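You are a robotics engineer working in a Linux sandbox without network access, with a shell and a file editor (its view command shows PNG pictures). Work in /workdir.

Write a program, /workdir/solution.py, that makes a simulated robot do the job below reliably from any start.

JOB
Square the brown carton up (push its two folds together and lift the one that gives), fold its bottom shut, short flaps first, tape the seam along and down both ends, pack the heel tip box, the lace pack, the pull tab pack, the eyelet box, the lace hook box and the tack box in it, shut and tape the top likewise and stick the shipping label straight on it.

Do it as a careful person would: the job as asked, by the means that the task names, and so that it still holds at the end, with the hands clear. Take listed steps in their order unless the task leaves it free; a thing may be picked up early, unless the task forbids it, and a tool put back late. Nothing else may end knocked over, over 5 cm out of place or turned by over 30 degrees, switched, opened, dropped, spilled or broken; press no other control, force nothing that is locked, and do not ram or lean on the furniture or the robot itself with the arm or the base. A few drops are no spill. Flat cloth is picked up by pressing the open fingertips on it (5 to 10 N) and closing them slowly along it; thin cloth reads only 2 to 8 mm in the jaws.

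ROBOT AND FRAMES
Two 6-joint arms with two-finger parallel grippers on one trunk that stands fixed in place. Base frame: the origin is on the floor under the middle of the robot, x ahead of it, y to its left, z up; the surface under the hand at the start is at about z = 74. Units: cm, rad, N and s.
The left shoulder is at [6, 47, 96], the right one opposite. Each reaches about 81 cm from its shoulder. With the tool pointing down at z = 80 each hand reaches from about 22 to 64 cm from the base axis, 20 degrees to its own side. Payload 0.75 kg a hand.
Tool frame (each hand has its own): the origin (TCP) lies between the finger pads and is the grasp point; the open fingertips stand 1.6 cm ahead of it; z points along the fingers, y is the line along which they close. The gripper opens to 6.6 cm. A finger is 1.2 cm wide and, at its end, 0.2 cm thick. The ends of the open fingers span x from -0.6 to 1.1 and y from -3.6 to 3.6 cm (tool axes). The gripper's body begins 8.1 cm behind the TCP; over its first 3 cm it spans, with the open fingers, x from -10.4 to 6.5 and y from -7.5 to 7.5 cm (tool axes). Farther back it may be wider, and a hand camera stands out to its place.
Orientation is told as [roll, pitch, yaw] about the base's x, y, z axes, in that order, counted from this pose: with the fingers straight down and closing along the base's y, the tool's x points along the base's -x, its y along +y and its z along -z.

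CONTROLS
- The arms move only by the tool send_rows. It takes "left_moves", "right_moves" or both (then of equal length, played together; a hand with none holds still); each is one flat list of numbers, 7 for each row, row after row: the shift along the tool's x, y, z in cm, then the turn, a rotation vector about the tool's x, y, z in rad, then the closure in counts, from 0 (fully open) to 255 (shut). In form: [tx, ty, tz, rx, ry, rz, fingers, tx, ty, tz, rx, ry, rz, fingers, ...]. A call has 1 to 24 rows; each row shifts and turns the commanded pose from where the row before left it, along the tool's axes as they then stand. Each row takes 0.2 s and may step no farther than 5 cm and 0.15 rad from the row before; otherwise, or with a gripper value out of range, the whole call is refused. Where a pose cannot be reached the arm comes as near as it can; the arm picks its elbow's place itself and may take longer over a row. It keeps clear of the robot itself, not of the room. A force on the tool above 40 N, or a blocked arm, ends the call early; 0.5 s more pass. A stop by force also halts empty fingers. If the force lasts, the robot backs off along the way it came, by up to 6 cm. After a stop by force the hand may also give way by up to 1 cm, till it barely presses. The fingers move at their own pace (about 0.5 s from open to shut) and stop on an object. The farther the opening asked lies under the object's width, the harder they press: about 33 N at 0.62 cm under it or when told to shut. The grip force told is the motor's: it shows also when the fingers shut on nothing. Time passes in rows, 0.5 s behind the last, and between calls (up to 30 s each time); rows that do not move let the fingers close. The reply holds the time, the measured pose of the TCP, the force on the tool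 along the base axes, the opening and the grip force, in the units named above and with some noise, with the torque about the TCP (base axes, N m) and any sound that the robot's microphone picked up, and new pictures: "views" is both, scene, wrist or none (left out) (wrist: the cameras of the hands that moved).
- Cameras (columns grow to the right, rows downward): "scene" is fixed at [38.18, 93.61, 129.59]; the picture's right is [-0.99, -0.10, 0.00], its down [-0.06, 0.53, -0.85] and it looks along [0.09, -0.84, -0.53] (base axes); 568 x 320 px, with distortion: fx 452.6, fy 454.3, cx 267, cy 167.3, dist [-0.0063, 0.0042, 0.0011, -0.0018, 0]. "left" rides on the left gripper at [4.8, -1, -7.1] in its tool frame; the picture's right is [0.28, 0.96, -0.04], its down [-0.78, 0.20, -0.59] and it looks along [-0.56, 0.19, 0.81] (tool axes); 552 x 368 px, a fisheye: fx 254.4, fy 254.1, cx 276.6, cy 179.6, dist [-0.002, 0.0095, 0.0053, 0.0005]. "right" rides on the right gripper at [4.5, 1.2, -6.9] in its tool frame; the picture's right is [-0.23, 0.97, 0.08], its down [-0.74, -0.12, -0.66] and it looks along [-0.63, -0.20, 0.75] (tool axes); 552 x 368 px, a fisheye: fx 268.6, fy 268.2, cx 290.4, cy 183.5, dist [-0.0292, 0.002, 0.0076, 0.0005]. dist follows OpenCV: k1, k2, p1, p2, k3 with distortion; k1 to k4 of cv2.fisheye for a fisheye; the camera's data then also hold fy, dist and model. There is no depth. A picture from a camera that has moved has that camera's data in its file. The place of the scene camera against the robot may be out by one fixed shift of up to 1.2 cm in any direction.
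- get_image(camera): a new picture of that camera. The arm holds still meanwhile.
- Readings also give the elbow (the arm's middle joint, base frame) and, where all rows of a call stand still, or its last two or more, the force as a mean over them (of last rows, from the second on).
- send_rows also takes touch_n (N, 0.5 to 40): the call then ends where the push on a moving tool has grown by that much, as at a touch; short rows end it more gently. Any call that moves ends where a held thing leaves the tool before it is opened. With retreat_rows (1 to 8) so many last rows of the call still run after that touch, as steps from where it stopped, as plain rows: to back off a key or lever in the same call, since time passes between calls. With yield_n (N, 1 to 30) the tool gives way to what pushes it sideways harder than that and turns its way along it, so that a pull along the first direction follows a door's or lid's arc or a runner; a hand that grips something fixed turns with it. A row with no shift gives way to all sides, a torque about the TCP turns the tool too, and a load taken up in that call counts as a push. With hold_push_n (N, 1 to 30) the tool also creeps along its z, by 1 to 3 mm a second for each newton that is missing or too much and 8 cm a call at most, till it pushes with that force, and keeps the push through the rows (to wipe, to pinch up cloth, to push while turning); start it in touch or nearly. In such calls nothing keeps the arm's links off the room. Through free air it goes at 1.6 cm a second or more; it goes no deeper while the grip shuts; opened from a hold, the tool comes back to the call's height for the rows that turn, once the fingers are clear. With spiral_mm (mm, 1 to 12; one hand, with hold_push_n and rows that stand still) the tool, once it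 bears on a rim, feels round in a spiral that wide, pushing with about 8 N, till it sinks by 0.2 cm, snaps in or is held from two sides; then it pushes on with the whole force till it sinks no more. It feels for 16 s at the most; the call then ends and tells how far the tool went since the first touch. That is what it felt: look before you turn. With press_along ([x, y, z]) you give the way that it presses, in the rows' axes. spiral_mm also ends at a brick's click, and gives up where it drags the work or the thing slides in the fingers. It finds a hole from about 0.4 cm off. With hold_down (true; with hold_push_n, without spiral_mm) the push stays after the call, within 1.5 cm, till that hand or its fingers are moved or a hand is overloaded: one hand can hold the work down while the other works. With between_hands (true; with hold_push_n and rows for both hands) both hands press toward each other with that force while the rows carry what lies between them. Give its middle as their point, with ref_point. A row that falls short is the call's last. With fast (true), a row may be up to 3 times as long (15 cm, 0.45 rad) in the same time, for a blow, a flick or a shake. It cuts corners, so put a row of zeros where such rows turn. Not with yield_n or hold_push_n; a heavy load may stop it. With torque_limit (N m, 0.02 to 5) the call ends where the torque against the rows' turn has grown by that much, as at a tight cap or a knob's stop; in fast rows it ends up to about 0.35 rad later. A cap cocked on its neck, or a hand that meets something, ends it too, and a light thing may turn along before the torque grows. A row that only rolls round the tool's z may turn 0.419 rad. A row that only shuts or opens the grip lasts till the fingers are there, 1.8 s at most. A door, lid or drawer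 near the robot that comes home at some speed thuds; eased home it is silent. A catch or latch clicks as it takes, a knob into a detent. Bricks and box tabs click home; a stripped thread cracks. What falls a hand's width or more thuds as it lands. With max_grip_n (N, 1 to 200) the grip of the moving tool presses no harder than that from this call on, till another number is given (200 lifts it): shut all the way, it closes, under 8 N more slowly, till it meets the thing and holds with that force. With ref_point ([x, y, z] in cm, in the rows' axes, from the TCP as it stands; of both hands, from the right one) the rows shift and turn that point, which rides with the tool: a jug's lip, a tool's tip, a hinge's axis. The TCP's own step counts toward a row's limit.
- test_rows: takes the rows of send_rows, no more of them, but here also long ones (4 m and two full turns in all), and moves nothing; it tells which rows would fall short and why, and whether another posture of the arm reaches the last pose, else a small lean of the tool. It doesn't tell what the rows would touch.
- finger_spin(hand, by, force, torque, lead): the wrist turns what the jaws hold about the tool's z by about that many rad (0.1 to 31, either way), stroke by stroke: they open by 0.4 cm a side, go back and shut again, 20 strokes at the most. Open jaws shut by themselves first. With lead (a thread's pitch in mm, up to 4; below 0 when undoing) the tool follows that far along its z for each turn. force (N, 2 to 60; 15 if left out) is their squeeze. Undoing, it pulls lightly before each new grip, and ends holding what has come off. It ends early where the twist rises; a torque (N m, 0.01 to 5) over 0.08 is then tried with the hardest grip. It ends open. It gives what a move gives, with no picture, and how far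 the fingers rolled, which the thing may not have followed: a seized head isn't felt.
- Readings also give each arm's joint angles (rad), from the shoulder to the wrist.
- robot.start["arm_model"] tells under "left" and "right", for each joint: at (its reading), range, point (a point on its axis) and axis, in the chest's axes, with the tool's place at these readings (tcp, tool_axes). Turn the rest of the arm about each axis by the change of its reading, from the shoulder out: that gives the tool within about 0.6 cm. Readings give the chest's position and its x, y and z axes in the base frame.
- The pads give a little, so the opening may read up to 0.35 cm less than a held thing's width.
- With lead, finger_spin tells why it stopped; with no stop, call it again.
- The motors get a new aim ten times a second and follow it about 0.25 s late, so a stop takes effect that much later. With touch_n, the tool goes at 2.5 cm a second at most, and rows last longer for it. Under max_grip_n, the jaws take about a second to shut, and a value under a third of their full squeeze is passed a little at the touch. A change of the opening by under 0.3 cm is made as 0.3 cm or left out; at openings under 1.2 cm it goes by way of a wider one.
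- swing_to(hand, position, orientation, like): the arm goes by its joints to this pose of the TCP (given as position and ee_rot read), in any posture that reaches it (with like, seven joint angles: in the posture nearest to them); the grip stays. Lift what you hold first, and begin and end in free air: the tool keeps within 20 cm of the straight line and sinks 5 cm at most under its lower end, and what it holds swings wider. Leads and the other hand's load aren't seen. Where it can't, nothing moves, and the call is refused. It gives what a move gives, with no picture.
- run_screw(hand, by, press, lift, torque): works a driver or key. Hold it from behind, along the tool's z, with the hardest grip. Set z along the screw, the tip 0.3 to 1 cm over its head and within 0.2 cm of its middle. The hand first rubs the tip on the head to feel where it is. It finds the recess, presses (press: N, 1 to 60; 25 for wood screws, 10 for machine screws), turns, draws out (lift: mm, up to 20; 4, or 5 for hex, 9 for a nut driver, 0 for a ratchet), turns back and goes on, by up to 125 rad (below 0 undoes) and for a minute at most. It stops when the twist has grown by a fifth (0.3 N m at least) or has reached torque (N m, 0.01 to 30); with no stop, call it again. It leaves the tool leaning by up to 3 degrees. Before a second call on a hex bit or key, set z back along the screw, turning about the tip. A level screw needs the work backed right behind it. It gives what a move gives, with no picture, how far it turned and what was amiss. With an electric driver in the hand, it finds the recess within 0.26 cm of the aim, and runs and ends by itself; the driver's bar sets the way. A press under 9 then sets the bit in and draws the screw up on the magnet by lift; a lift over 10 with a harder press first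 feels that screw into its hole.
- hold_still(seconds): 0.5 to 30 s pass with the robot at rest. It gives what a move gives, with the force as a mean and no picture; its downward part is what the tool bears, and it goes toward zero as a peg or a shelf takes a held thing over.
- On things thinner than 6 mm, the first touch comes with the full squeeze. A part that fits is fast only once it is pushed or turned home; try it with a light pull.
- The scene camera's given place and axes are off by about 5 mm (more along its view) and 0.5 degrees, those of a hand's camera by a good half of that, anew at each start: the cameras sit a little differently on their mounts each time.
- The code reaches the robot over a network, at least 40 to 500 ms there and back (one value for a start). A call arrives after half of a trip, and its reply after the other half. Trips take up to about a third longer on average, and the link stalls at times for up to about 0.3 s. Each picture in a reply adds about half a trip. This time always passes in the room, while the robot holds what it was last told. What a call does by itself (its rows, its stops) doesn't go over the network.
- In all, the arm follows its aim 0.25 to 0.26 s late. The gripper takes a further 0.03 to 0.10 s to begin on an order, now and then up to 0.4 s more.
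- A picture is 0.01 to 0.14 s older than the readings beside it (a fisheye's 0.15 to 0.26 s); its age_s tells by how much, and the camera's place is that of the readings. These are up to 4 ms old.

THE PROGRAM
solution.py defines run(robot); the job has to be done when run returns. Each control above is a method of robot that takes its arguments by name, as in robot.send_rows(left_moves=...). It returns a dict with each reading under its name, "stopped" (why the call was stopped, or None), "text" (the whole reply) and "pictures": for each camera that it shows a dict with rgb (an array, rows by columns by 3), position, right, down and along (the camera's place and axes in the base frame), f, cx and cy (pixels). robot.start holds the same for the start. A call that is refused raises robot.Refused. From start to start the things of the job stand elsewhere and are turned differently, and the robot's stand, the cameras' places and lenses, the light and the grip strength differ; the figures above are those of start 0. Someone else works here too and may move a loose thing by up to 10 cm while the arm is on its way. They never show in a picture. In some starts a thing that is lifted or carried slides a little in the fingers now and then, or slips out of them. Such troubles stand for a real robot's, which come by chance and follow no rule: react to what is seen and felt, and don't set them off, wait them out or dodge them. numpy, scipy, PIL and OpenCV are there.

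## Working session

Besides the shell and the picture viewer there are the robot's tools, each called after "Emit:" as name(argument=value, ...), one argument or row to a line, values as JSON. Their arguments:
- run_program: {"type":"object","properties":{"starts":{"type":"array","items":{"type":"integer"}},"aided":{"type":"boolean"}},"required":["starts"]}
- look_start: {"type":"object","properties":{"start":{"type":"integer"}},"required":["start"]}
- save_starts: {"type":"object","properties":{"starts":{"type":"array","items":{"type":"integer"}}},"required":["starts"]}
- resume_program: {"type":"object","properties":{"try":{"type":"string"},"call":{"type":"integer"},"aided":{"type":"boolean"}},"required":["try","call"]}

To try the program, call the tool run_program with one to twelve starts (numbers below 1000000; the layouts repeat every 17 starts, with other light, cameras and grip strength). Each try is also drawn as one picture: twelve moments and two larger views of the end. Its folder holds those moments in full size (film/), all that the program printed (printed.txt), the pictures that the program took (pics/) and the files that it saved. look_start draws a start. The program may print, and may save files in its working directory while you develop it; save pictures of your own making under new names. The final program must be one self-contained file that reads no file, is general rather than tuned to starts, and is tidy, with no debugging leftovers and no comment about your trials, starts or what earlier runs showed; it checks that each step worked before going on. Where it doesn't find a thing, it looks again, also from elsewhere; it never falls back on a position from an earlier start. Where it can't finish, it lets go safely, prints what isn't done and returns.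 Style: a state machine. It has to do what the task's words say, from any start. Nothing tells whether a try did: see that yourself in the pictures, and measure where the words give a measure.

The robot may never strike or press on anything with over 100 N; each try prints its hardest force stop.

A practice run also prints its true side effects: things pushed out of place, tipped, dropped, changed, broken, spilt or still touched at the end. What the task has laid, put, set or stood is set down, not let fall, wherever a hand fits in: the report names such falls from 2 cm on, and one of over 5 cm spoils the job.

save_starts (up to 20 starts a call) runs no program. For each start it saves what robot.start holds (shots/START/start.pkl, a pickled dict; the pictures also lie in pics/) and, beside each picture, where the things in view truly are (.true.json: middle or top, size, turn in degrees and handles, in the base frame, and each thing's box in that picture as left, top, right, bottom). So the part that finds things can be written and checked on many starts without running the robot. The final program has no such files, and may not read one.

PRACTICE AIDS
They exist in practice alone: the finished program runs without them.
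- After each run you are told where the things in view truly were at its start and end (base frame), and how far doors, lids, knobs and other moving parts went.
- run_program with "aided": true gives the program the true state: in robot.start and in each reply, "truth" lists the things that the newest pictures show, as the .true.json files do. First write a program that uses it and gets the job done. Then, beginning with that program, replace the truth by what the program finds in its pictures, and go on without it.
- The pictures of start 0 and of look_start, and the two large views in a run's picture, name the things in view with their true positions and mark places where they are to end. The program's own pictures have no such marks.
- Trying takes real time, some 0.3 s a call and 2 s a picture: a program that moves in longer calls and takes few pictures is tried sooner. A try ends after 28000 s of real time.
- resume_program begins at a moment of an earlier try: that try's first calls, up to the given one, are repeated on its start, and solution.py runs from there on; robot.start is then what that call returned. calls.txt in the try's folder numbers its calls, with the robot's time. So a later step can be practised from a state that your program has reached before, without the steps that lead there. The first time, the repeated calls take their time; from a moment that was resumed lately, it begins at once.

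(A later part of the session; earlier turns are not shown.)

```bash
cd /workdir && ls && wc -l src/*.py exp/dev.py dry.py && cat mk.sh && cat src/a_base.py
```

```text
crop.sh
cv.sh
dry.py
exp
go.sh
last.sh
mk.sh
old
pics
runs
shots
solution.py
src
start0
tmp
v.sh
   232 src/a_base.py
   204 src/b_model.py
   175 src/c_motion.py
   117 src/d_plan.py
   300 src/e_see.py
   203 src/f_work.py
   307 src/g_fold.py
   450 src/h_job.py
   126 exp/dev.py
    33 dry.py
  2147 total
#!/bin/bash
# mk.sh exp/x.py [run_dir call]
cd /workdir; cat src/[a-h]_*.py exp/dev.py $1 > solution.py
if [ -n "$2" ]; then python3 -c "
import pickle,base64
print('RESUME=',base64.b64encode(pickle.load(open('runs/$2/states.pkl','rb'))[$3]))" >> solution.py; fi
python3 -c "import ast;ast.parse(open('solution.py').read())"
import itertools
import math
import numpy as np
import cv2
from scipy.linalg import block_diag
from scipy.spatial.transform import Rotation

UP = np.array([0.0, 0.0, 1.0])
FINGERS_DOWN = np.diag([-1.0, 1.0, -1.0])
SIDES = ("left", "right")
rad = math.radians


def vec(*a):
    return np.array(a, float)


def unit(v):
    v = np.asarray(v, float)
    return v / (np.linalg.norm(v, axis=-1, keepdims=True) + 1e-12)


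def norm(v):
    return float(np.linalg.norm(v))


def wrap(a, period=2 * math.pi):
    return (a + period / 2) % period - period / 2


def turn(v):
    return cv2.Rodrigues(np.asarray(v, float).reshape(3))[0]


def turn_of(R):
    return Rotation.from_matrix(R).as_rotvec()


def rx(a):
    c, s = math.cos(a), math.sin(a)
    return np.array([[1, 0, 0], [0, c, -s], [0, s, c]])


def ry(a):
    c, s = math.cos(a), math.sin(a)
    return np.array([[c, 0, s], [0, 1, 0], [-s, 0, c]])


def rz(a):
    c, s = math.cos(a), math.sin(a)
    return np.array([[c, -s, 0], [s, c, 0], [0, 0, 1]])


def aim(heading, dip, spin=0.0):
    """Tool axes with the fingers toward a heading, dipped below level and spun about themselves (degrees)."""
    return rz(rad(heading)) @ ry(rad(90 + dip)) @ rz(rad(spin))


def axes(z, x=None, y=None):
    """Tool axes from the way the fingers point and a hint for x or y."""
    z = unit(z)
    if x is None:
        x = np.cross(y, z)
    x = unit(x - z * np.dot(x, z))
    return np.column_stack([x, np.cross(z, x), z])


class Pose:
    def __init__(self, p=(0, 0, 0), R=None):
        self.p = np.array(p, float)
        self.R = np.eye(3) if R is None else np.array(R, float)

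    def __mul__(self, other):
        return Pose(self.p + self.R @ other.p, self.R @ other.R)

    def __call__(self, *points):
        points = points[0] if len(points) == 1 else points
        return np.asarray(points, float) @ self.R.T + self.p

    def inv(self):
        return Pose(-self.R.T @ self.p, self.R.T)

    def moved(self, shift):
        return Pose(self.p + shift, self.R)

    def ahead(self, d):
        return self.moved(self.R[:, 2] * d)

    def toward(self, other, s):
        return Pose(self.p + s * (other.p - self.p), self.R @ turn(s * turn_of(self.R.T @ other.R)))

    def __repr__(self):
        return "%s z%s x%s" % (np.round(self.p, 2), np.round(self.R[:, 2], 3), np.round(self.R[:, 0], 3))


class Camera:
    """A picture with its lens and its place."""

    def __init__(self, data):
        self.rgb = np.ascontiguousarray(np.asarray(data["rgb"], np.uint8))
        self.h, self.w = self.rgb.shape[:2]
        u, _, vt = np.linalg.svd(np.column_stack([data["right"], data["down"], data["along"]]))
        self.pose = Pose(data["position"], u @ vt)
        self.f = vec(data["f"], data.get("fy", data["f"]))
        self.c = vec(data["cx"], data["cy"])
        self.k = np.r_[np.asarray(data.get("dist", ()), float), np.zeros(5)]
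        self.fisheye = data.get("model") == "fisheye"

    def pixels_of(self, q):
        k = self.k
        if self.fisheye:
            r = np.hypot(q[..., 0], q[..., 1]) + 1e-9
            t = np.arctan2(r, q[..., 2])
            s = np.minimum(t, 1.4) ** 2
            d = t * (1 + s * (k[0] + s * (k[1] + s * (k[2] + s * k[3]))))
            return q[..., :2] * (d / r)[..., None] * self.f + self.c
        z = np.maximum(q[..., 2], 1e-3)
        x, y = q[..., 0] / z, q[..., 1] / z
        s = np.minimum(x * x + y * y, 2.0)
        g = 1 + s * (k[0] + s * (k[1] + s * k[4]))
        u = x * g + 2 * k[2] * x * y + k[3] * (s + 2 * x * x)
        v = y * g + k[2] * (s + 2 * y * y) + 2 * k[3] * x * y
        return np.stack([u, v], -1) * self.f + self.c

    def project(self, points):
        return self.pixels_of((np.asarray(points, float) - self.pose.p) @ self.pose.R)

    def rays(self, pixels):
        m = (np.asarray(pixels, float) - self.c) / self.f
        k = self.k
        if self.fisheye:
            d = np.linalg.norm(m, axis=-1) + 1e-9
            t = d.copy()
            for _ in range(8):
                s = np.minimum(t, 1.4) ** 2
                t = d / (1 + s * (k[0] + s * (k[1] + s * (k[2] + s * k[3]))))
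            q = np.concatenate([m * (np.sin(t) / d)[..., None], np.cos(t)[..., None]], -1)
        else:
            q = np.concatenate([m, np.ones_like(m[..., :1])], -1)
            for _ in range(5):
                q[..., :2] += m - (self.pixels_of(q) - self.c) / self.f
        return unit(q) @ self.pose.R.T

    def on_level(self, pixels, z):
        d = self.rays(pixels)
        return self.pose.p + d * ((z - self.pose.p[2]) / np.minimum(d[..., 2:], -1e-3))


def spins(angles, axis):
    """Turns about the y (1) or z (2) axis, one for each angle."""
    c, s = np.cos(angles), np.sin(angles)
    i, j = (axis + 1) % 3, (axis + 2) % 3
    R = np.zeros(np.shape(angles) + (3, 3))
    R[..., axis, axis], R[..., i, i], R[..., j, j], R[..., i, j], R[..., j, i] = 1, c, c, -s, s
    return R


class Linkage:
    """Joint angles of one arm for tool poses, and the other way round."""
    UPPER, FORE, HAND, CRANK = 30.58, 30.0, 19.97, 0.196
    LOW = vec(-3.054, -1.815, 0.035, -3.054, -1.833, -3.054)
    HIGH = vec(3.054, 1.222, 3.107, 3.054, 2.199, 3.054)

    def __init__(self, side, shoulder):
        self.sign = 1.0 if side == "right" else -1.0
        self.shoulder = np.array(shoulder, float)

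    def stretch(self, pose):
        return norm(pose.ahead(-self.HAND).p - self.shoulder)

    def solve(self, p, R):
        """Both postures (wrist bent one way or the other) for each of the poses."""
        w = p - self.HAND * R[..., 2] - self.shoulder
        d = np.clip(np.linalg.norm(w, axis=-1), 1, self.UPPER + self.FORE - 1e-6)
        az = np.arctan2(w[..., 1], w[..., 0])
        line = np.arctan2(np.hypot(w[..., 0], w[..., 1]), w[..., 2])
        upper = line - np.arccos((self.UPPER ** 2 + d * d - self.FORE ** 2) / (2 * self.UPPER * d))
        fore = line + np.arccos((self.FORE ** 2 + d * d - self.UPPER ** 2) / (2 * self.FORE * d))
        m = np.swapaxes(spins(az, 2) @ spins(fore, 1), -1, -2) @ R
        bend = np.arccos(np.clip(m[..., 2, 2], -1, 1))
        roll, spin = np.arctan2(m[..., 1, 2], m[..., 0, 2]), np.arctan2(m[..., 2, 1], -m[..., 2, 0])
        s, lift = self.sign, upper - self.CRANK
        return np.array([np.stack([s * az, lift, fore - lift, s * wrap(roll + flip), way * bend, s * wrap(spin + flip)], -1)
                         for way, flip in ((1, 0), (-1, math.pi))])

    def sweep(self, q):
        """Elbow, wrist and tool axes for each of the postures."""
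        s = self.sign
        a = spins(s * q[..., 0], 2)
        elbow = self.shoulder + (a @ spins(q[..., 1] + self.CRANK, 1))[..., 2] * self.UPPER
        f = a @ spins(q[..., 1] + q[..., 2], 1)
        return elbow, elbow + f[..., 2] * self.FORE, f @ spins(s * q[..., 3], 2) @ spins(q[..., 4], 1) @ spins(s * q[..., 5], 2)

    def postures(self, pose):
        return self.solve(pose.p, pose.R)

    def frames(self, q):
        elbow, wrist, R = self.sweep(q)
        return elbow, wrist, Pose(wrist + R[:, 2] * self.HAND, R)

    def nearest(self, pose, q):
        """The posture for this pose that follows on from q."""
        return min(q + wrap(self.postures(pose) - q), key=lambda c: np.abs(c - q).sum())

    def slack(self, q):
        """How far the nearest joint is from its stop; the stretched elbow counts as one."""
        return np.minimum(np.minimum(q - self.LOW, self.HIGH - q).min(-1), (q[..., 2] - self.CRANK - 0.25) / 2)

    def weight(self, q, carried=(0, (0, 0, 0))):
        """Torque of the arm's own weight, and of a mass at a place in the hand, about each joint, N m."""
        s = self.sign
        elbow, wrist, tool = self.frames(q)
        a = rz(s * q[0])
        f = a @ ry(q[1] + q[2])
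        axis = np.array([s * UP, a[:, 1], a[:, 1], s * f[:, 2], (f @ rz(s * q[3]))[:, 1], s * tool.R[:, 2]])
        pivot = np.array([self.shoulder, self.shoulder, elbow, wrist, wrist, wrist])
        torque = np.zeros(6)
        for last, mass, p in ((1, 0.8, self.shoulder + (elbow - self.shoulder) * 0.68), (2, 0.5, elbow + (wrist - elbow) * 0.35),
                              (3, 0.41, elbow + (wrist - elbow) * 0.84), (4, 0.115, tool(0, 0, -15.3)), (5, 0.59, tool(-2.4, 0, -9.5)),
                              (5, carried[0], tool(carried[1]))):
            arm = p - pivot[:last + 1]
            torque[:last + 1] += 0.0981 * mass * (axis[:last + 1, 1] * arm[:, 0] - axis[:last + 1, 0] * arm[:, 1])
        return torque


def pose_read(reply, side):
    roll, pitch, yaw = reply[side + "_ee_rot"]
    return Pose(reply[side + "_position"], rz(yaw) @ ry(pitch) @ rx(roll) @ FINGERS_DOWN)


def joints_read(reply, side):
    return np.delete(np.array(reply[side + "_joint angles"], float), 2)
```

```bash
cd /workdir && cat src/b_model.py src/c_motion.py
```

```text
class Boxes:
    """A thing made of boxes, each given as (pose, half sizes)."""
    CORNERS = np.array([[x, y, z] for x in (-1, 1) for y in (-1, 1) for z in (-1, 1)], float)

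    def __init__(self, parts):
        self.parts = list(parts)
        self.p = np.array([a.p for a, _ in self.parts])
        self.R = np.array([a.R for a, _ in self.parts])
        self.half = np.array([h for _, h in self.parts], float)

    def place(self, index, local):
        return self.p[index] + np.einsum("nij,nj->ni", self.R[index], local)

    def corners(self):
        return self.p[:, None] + np.einsum("bij,bcj->bci", self.R, self.CORNERS * self.half[:, None])

    def depths(self, origin, rays):
        """How far each ray goes before it meets each box."""
        o = np.einsum("bij,bi->bj", self.R, origin - self.p)[:, None]
        d = rays @ self.R
        d[np.abs(d) < 1e-9] = 1e-9
        mid, wide = -o / d, self.half[:, None] / np.abs(d)
        near, far = (mid - wide).max(2), (mid + wide).min(2)
        return np.where((near < far) & (far > 0), near, np.inf)

    def distance(self, points):
        """How far each point is from the nearest box (negative inside)."""
        flat = np.ascontiguousarray(points.reshape(-1, 3).T, np.float32)
        best = np.full(flat.shape[1], 99, np.float32)
        for p, R, half in zip(self.p, self.R, self.half):
            d = np.abs(np.float32(R.T) @ flat - np.float32(R.T @ p)[:, None]) - np.float32(half)[:, None]
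            best = np.minimum(best, np.sqrt((np.maximum(d, 0) ** 2).sum(0)) + np.minimum(d.max(0), 0))
        return best.reshape(points.shape[:-1])

    def contour(self, cam, spacing):
        """Points of the visible contour edges: box, place in it, pixel, outward normal, depth of what lies behind."""
        eye = np.einsum("bij,bi->bj", self.R, cam.pose.p - self.p)
        rows = []
        for b, (e, h) in enumerate(zip(eye, self.half)):
            for k, i, j in ((0, 1, 2), (1, 2, 0), (2, 0, 1)):
                n = int(2 * h[k] / spacing)
                for si, sj in ((-1, -1), (-1, 1), (1, -1), (1, 1)):
                    if n and (si * e[i] > h[i]) != (sj * e[j] > h[j]):
                        row = np.zeros((n, 10))
                        row[:, i], row[:, j] = si * h[i], sj * h[j]
                        row[:, k] = ((np.arange(n) + 0.5) * 2 / n - 1) * h[k]
                        row[:, 3 + k], row[:, 6 + i], row[:, 6 + j], row[:, 9] = 0.02, si * 0.02, sj * 0.02, b
                        rows.append(row)
        rows = np.vstack(rows)
        index, local = rows[:, 9].astype(int), rows[:, :3]
        points = self.place(index, local)
        uv = cam.project(points)
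        normal = unit(cam.project(self.place(index, local + rows[:, 3:6])) - uv)[:, ::-1] * (1, -1)
        normal *= np.sign(((cam.project(self.place(index, local + rows[:, 6:9])) - uv) * normal).sum(1))[:, None]
        away = np.linalg.norm(points - cam.pose.p, axis=1)
        seen = self.depths(cam.pose.p, unit(points - cam.pose.p)).min(0) > away - 0.05
        seen &= (uv > 3).all(1) & (uv < (cam.w - 4, cam.h - 4)).all(1) & ((points - cam.pose.p) @ cam.pose.R[:, 2] > 0.3 * away)
        index, local, uv, normal = index[seen], local[seen], uv[seen], normal[seen]
        behind = self.depths(cam.pose.p, cam.rays(uv + 0.3 * normal)).min(0)
        behind = np.minimum(behind, self.depths(cam.pose.p, cam.rays(uv + 4 * normal)).min(0))
        return index, local, uv, normal, behind - away[seen]


CARD, LONG, SHORT, FLAP = 0.38, 24.0, 17.0, 8.6
RIM = (5.06, 4.68, 5.06, 4.68)
FRONT, RIGHT, BACK, LEFT = range(4)
BOTTOM, TOP = -1, 1
INSET = (0.38, 0.36)
FLAT, SQUARE = rad(2), rad(90)


def wall_frames(pose, corner=SQUARE):
    """Frames in the middle of the front, right, back and left wall: x along it, y outward, z to the top."""
    a, b = vec(-LONG / 2, SHORT / 2, 0), vec(LONG / 2, SHORT / 2, 0)
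    side = SHORT * vec(math.cos(corner), -math.sin(corner), 0)
    ring = [a, b, b + side, a + side, a]
    frames = []
    for p, q in zip(ring, ring[1:]):
        R = axes(UP, x=q - p)
        frames.append(pose * Pose((p + q) / 2 + R[:, 1] * CARD / 2, R))
    return frames


def flap_frame(wall, k, end, fold):
    """Frame on a flap's crease: x along it, y out of its outer face, z to its free edge."""
    return wall * Pose((0, 0, end * RIM[k]), (np.eye(3) if end == TOP else ry(math.pi)) @ rx(fold))


def carton_boxes(pose, corner=SQUARE, bottom=(0, 0, 0, 0), top=(0, 0, 0, 0)):
    """The four walls, the four bottom flaps and the four top flaps."""
    walls = wall_frames(pose, corner)
    wide = (LONG / 2, SHORT / 2) * 2
    parts = [(walls[k], (wide[k], CARD / 2, RIM[k])) for k in range(4)]
    for end, folds in ((BOTTOM, bottom), (TOP, top)):
        parts += [(flap_frame(walls[k], k, end, folds[k]).ahead(FLAP / 2), (wide[k] - INSET[k % 2], CARD / 2, FLAP / 2))
                  for k in range(4)]
    return Boxes(parts)


def lying(x, y, yaw, table):
    """Pose of the carton when it lies on its front wall; yaw tells the way to its right wall."""
    return Pose((x, y, table + CARD + SHORT / 2), rz(yaw) @ rx(-math.pi / 2))


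class Carton:
    """Where the carton is and how its creases stand."""

    def __init__(self, pose, corner, folds=np.zeros(8)):
        self.pose, self.corner, self.folds = pose, corner, np.array(folds, float)

    def flaps(self, end):
        return self.folds[:4] if end == BOTTOM else self.folds[4:]

    def boxes(self):
        return carton_boxes(self.pose, self.corner, self.flaps(BOTTOM), self.flaps(TOP))

    def middle(self):
        return self.pose(SHORT / 2 * math.cos(self.corner), SHORT / 2 * (1 - math.sin(self.corner)), 0)

    def at(self, x, y, yaw):
        """The same carton with its middle elsewhere; yaw tells the way to its right wall."""
        middle = self.middle()
        return Carton(Pose((x, y, middle[2]), rz(yaw - yaw_of(self.pose))) * self.pose.moved(-middle), self.corner, self.folds)

    def site(self):
        return vec(*self.middle()[:2], yaw_of(self.pose))

    def toward(self, other, s):
        change = other.site() - self.site()
        change[2] = wrap(change[2])
        return Carton(self.pose, self.corner + s * (other.corner - self.corner), self.folds).at(*self.site() + s * change)

    def stands(self):
        return abs(self.pose.R[2, 2]) > 0.7

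    def upper_folds(self):
        return self.flaps(self.upper_end())

    def upper_parts(self):
        return list(range(4, 8) if self.upper_end() == BOTTOM else range(8, 12))

    def crease(self, k, fold=0.0):
        return flap_frame(wall_frames(self.pose, self.corner)[k], k, self.upper_end(), fold)

    def upper_end(self):
        return TOP if self.pose.R[2, 2] > 0 else BOTTOM

    def lid(self):
        """Frame on the outer face of the upper end when shut: x along the seam toward the robot, y to the right arm."""
        along = self.pose.R[:, 0] * np.sign(self.pose.R[:, 0] @ (-1, 0.4, 0))
        return Pose(self.middle() + UP * (RIM[FRONT] + CARD / 2), axes(UP, x=along))

    def short_toward(self, arm):
        """The short wall on an arm's side."""
        return RIGHT if self.pose.R[1, 0] * arm.link.sign < 0 else LEFT

    def facing(self, x, y):
        """The wall that faces this way in the lid's frame."""
        return int(np.argmax([wall.R[:, 1] @ self.lid().R @ (x, y, 0) for wall in wall_frames(self.pose, self.corner)]))


def standing(table, end):
    """Pose of the carton with one end up: the bottom, over its open top, or the top, over its shut bottom."""
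    return Pose(UP * (table + RIM[FRONT] + CARD / 2)) if end == TOP else Pose(UP * (table + RIM[FRONT] + FLAP), rx(math.pi))


BOARD, LABEL, FEEDER = vec(10.5, 12.3, 0.3), vec(5.8, 3.87, 0.02), vec(5.5, 5.0, 3.75)
LEAFLET = [(Pose(R=ry(rad(30))).ahead(15.5), (0.1, 21.2, 15.5))]
ROLLER, HUB = 1.2, 3.78
ROLL_AXLE, HANDLE = vec(-10.5, 6.05, 0), vec(-23.3, 3.3, 0)
GUN_RED = [(Pose((-22.95, 3.3, 0)), (6.42, 1.0, 1.45))]
GUN_RED += [(Pose(ROLL_AXLE + UP * 2.55, rz(a)), (HUB, 0.268 * HUB, 0.05)) for a in np.arange(6) * math.pi / 6]
GUN_BALLS = np.array([(0, 0, w, 1.25) for w in (-1.6, 0, 1.6)] + [(-1.7, 1.7, w, 1.2) for w in (-1.6, 0, 1.6)] + [(-4.6, 2.7, 0, 2.8)]
                     + [(*(ROLL_AXLE + rz(a)[:, 0] * 2.8), 2.9) for a in np.arange(6) * math.pi / 3]
                     + [(*(HANDLE + (u, 0, 0)), 1.8) for u in (-4.8, -2.4, 0, 2.4, 4.8)])


def gun_parts(pose):
    """The tape gun. Its frame sits in the roller: x toward the nose, y to the blade's side, z along the axle."""
    parts = [(Pose(HANDLE), (6.2, 1.1, 1.7)), (Pose((-3.3, 2.6, 0), rz(-0.7)), (5.4, 1.6, 2.7))]
    parts += [(Pose(ROLL_AXLE, rz(a)), (4.9, 2.2, 2.9)) for a in np.arange(4) * math.pi / 4]
    return [(pose * p, half) for p, half in parts]


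FINGER_BALLS = np.array([(0.0, 0.15, 1.25, 0.35), (0.5, 0.15, 1.25, 0.35), (0.25, 0.45, 0.3, 0.8), (-0.5, 0.75, -1.1, 0.8),
                         (0.8, 0.75, -1.1, 0.8), (-0.8, 1.1, -2.6, 1.05), (1.0, 1.1, -2.6, 1.05), (-1.4, 1.4, -4.5, 1.2),
                         (1.3, 1.4, -4.5, 1.2), (-2.2, 1.7, -6.8, 1.35), (1.2, 1.7, -6.8, 1.35)])
FINGER_ENDS = 14


def hand_balls(side, width):
    """Balls (x, y, z, radius) that fill a gripper, the fingertips first."""
    eye = 1.3 if side == "right" else -1.3
    balls = [(x, s * (y + width / 2), z, r) for x, y, z, r in FINGER_BALLS for s in (-1, 1)]
    balls += [(x, y, -9.4, 1.75) for x in (-1.1, 0.4) for y in np.linspace(-5.9, 5.9, 6)]
    return np.array(balls + [(5.2, eye, -8.4, 1.45), (3.2, eye, -8.8, 0.9), (-8.6, 0, -11.7, 3.1), (-5, 0, -12.3, 1.7),
                             (-1.3, 0, -12.3, 3.1)])


def sample(image, pixels):
    pixels = np.asarray(pixels, np.float32)
    return cv2.remap(image, pixels[..., 0], pixels[..., 1], cv2.INTER_LINEAR, borderMode=cv2.BORDER_REPLICATE)


TIP = 1.6
OPEN, SHUT = 0, 255


def tips(point, R, x=0.0, y=0.0):
    """Tool pose that puts the fingertips, or a spot beside them, at this point."""
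    return Pose(np.asarray(point, float) - R @ (x, y, TIP), R)


def gap(width):
    """Closure that gives this opening."""
    return float(np.clip(255 * (1 - width / 6.6), 0, 255))


class Setback(Exception):
    """A step did not go as it should."""


class Arm:
    """One arm: where it truly is, where it is meant to be, and what it has been told."""
    FRICTION = vec(2.7, 10.0, 4.5, 3.2, 5.0, 3.8) / 1000
    BINDING = vec(0, 1.5, 0.7, 0, 0, 0) / 1000
    SAG = vec(0, 3.25, 1.7, 13, 8, 8) / 1000
    LINK_RADII = (4.2, 4.0, 3.5, 3.5, 3.0, 3.0, 4.5, 4.5, 3.5, 3.5)

    def __init__(self, side, start):
        self.side = side
        self.link = Linkage(side, np.add(start["chest position"], start["arm_model"][side]["point"][1]))
        self.offsets = np.zeros(6)
        self.grip = OPEN
        self.carry()
        self.read(start)
        self.rebase()

    def carry(self, balls=np.zeros((0, 4)), mass=(0, (0, 0, 0)), up=None):
        """Note what the hand holds: its shape, its mass and middle, and the side of it that has to stay up."""
        self.load, self.mass, self.load_up = balls, mass, up

    def read(self, reply):
        self.reading = joints_read(reply, self.side)
        self.force = np.array(reply[self.side + "_contact_force"], float)
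        self.torque = np.array(reply[self.side + "_ft_torque"], float)
        self.width = reply[self.side + "_width"]

    @property
    def q(self):
        return self.reading + self.offsets

    @property
    def pose(self):
        return self.link.frames(self.q)[2]

    @property
    def goal(self):
        return self.link.frames(self.goal_q)[2]

    def rebase(self):
        self.goal_q = self.q
        self.drift, self.trim = np.zeros(6), np.zeros(6)
        self.told = self.order(self.q, self.drift)

    def lead(self, q, drift):
        """How far the soft joints have to be asked beyond q to come to rest there."""
        weight = self.link.weight(q, self.mass)
        return (self.FRICTION + self.BINDING * np.abs(weight)) * drift - self.SAG * weight

    def order(self, q, drift):
        return self.link.frames(q - self.offsets + self.lead(q, drift) + self.trim)[2]

    def balls(self, q, width=None, loaded=True):
        """Middles and radii of the balls of hand, load and links, for each of the postures."""
        elbow, wrist, R = self.link.sweep(np.asarray(q))
        own = np.vstack([hand_balls(self.side, self.width if width is None else width), self.load[:None if loaded else 0], (-0.7, 0, -16, 3.8)])
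        hand = wrist[..., None, :] + (own[:, :3] + (0, 0, Linkage.HAND)) @ np.swapaxes(R, -1, -2)
        links = [wrist + (elbow - wrist) * s for s in np.linspace(0, 1, 7)]
        links += [elbow + (self.link.shoulder - elbow) * s for s in (0.2, 0.4, 0.6)]
        return np.concatenate([hand, np.stack(links, -2)], -2), np.r_[own[:, 3], self.LINK_RADII]

    def leg(self, q0, target, n):
        """Joint angles of n steps to a pose (in a straight line) or to a posture."""
        if isinstance(target, Pose):
            start, steps = self.link.frames(q0)[2], [q0]
            for i in range(n):
                steps.append(self.link.nearest(start.toward(target, (i + 1) / n), steps[-1]))
            return steps[1:]
        return [q0 + (target - q0) * (i + 1) / n for i in range(n)]

    def leg_rows(self, q0, target, pace):
        steps = [q0] + self.leg(q0, target, 8)
        poses = [self.link.frames(q)[2] for q in steps]
        length = sum(norm(b.p - a.p) for a, b in zip(poses, poses[1:]))
        angle = sum(norm(turn_of(a.R.T @ b.R)) for a, b in zip(poses, poses[1:]))
        joints = np.abs(np.diff(steps, axis=0)).sum(0).max()
        return max(1, math.ceil(max(length / pace, angle / min(0.125, 0.05 + 0.04 * pace), joints / 0.25) - 1e-3))


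class Body:
    """Both arms and the calls that move them."""

    def __init__(self, robot):
        self.robot = robot
        self.arms = {side: Arm(side, robot.start) for side in SIDES}
        self.left, self.right = self.arms["left"], self.arms["right"]
        self.reply = robot.start

    def take(self, reply):
        self.reply = reply
        for arm in self.arms.values():
            arm.read(reply)

    def move(self, ways, pace=2.0, **options):
        """Play a list of stages for each arm: a pose, a posture or None (stay), alone or paired with a closure."""
        tracks = {arm: [(arm.goal_q, arm.drift, arm.grip, arm.told)] for arm in ways}
        for i in range(max(map(len, ways.values()))):
            stages = {}
            for arm, way in ways.items():
                q, _, grip, _ = tracks[arm][-1]
                stage = way[i] if i < len(way) else None
                target, grip = stage if isinstance(stage, tuple) else (stage, grip)
                stages[arm] = q, q if target is None else target, grip
            n = max(arm.leg_rows(q, target, pace) for arm, (q, target, _) in stages.items())
            for arm, (q0, target, grip) in stages.items():
                for q in arm.leg(q0, target, n):
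                    before, drift = tracks[arm][-1][:2]
                    drift = np.clip(drift + (q - before) / 0.003, -1, 1)
                    tracks[arm].append((q, drift, grip, arm.order(q, drift)))
        return self.play(tracks, options)

    def play(self, tracks, options):
        rows = []
        for i in range(1, len(next(iter(tracks.values())))):
            steps = [track[i - 1][3].inv() * track[i][3] for track in tracks.values()]
            n = 1 + int(max(max(norm(s.p) / 4.9, norm(turn_of(s.R)) / 0.148) for s in steps))
            rows += [{arm: track[i][:3] + (track[i - 1][3].toward(track[i][3], (j + 1) / n),) for arm, track in tracks.items()}
                     for j in range(n)]
        size = math.ceil(len(rows) / math.ceil(len(rows) / 24))
        for first in range(0, len(rows), size):
            moves = {arm.side + "_moves": [] for arm in tracks}
            for row in rows[first:first + size]:
                for arm, state in row.items():
                    step = arm.told.inv() * state[3]
                    arm.goal_q, arm.drift, arm.grip, arm.told = state
                    moves[arm.side + "_moves"] += [float(v) for v in (*step.p, *turn_of(step.R), arm.grip)]
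            self.take(self.robot.send_rows(**moves, **options))
            if self.reply["stopped"] or "out of reach" in self.reply["text"]:
                for arm in tracks:
                    self.anchor(arm)
                return False
        return True

    def anchor(self, arm):
        """Rows are relative: tell the arm its own pose once, so that the commanded pose is known."""
        arm.rebase()
        angles = Rotation.from_matrix(arm.told.R @ FINGERS_DOWN).as_euler("xyz")
        try:
            self.take(self.robot.swing_to(hand=arm.side, position=arm.told.p.tolist(), orientation=angles.tolist(),
                                          like=self.reply[arm.side + "_joint angles"]))
        except self.robot.Refused as e:
            print("   anchor refused", e)

    def settle(self, *arms, within=0.15):
        """Correct what is left between the goal and the true pose."""
        for _ in range(3):
            off = [arm for arm in arms if norm(arm.goal.p - arm.pose.p) > within]
            if not off:
                return
            for arm in off:
                error = arm.goal_q - arm.q
                told = arm.link.nearest(arm.told, arm.reading) + arm.offsets
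                back = (error * arm.drift < 0) & (np.abs(error) > 0.002)
                arm.drift = np.where(back, np.sign(error), arm.drift)
                arm.trim = np.where(back, arm.trim, told + error * (np.abs(error) > 0.001) - arm.goal_q - arm.lead(arm.goal_q, arm.drift))
            self.move({arm: [None] for arm in off})
```

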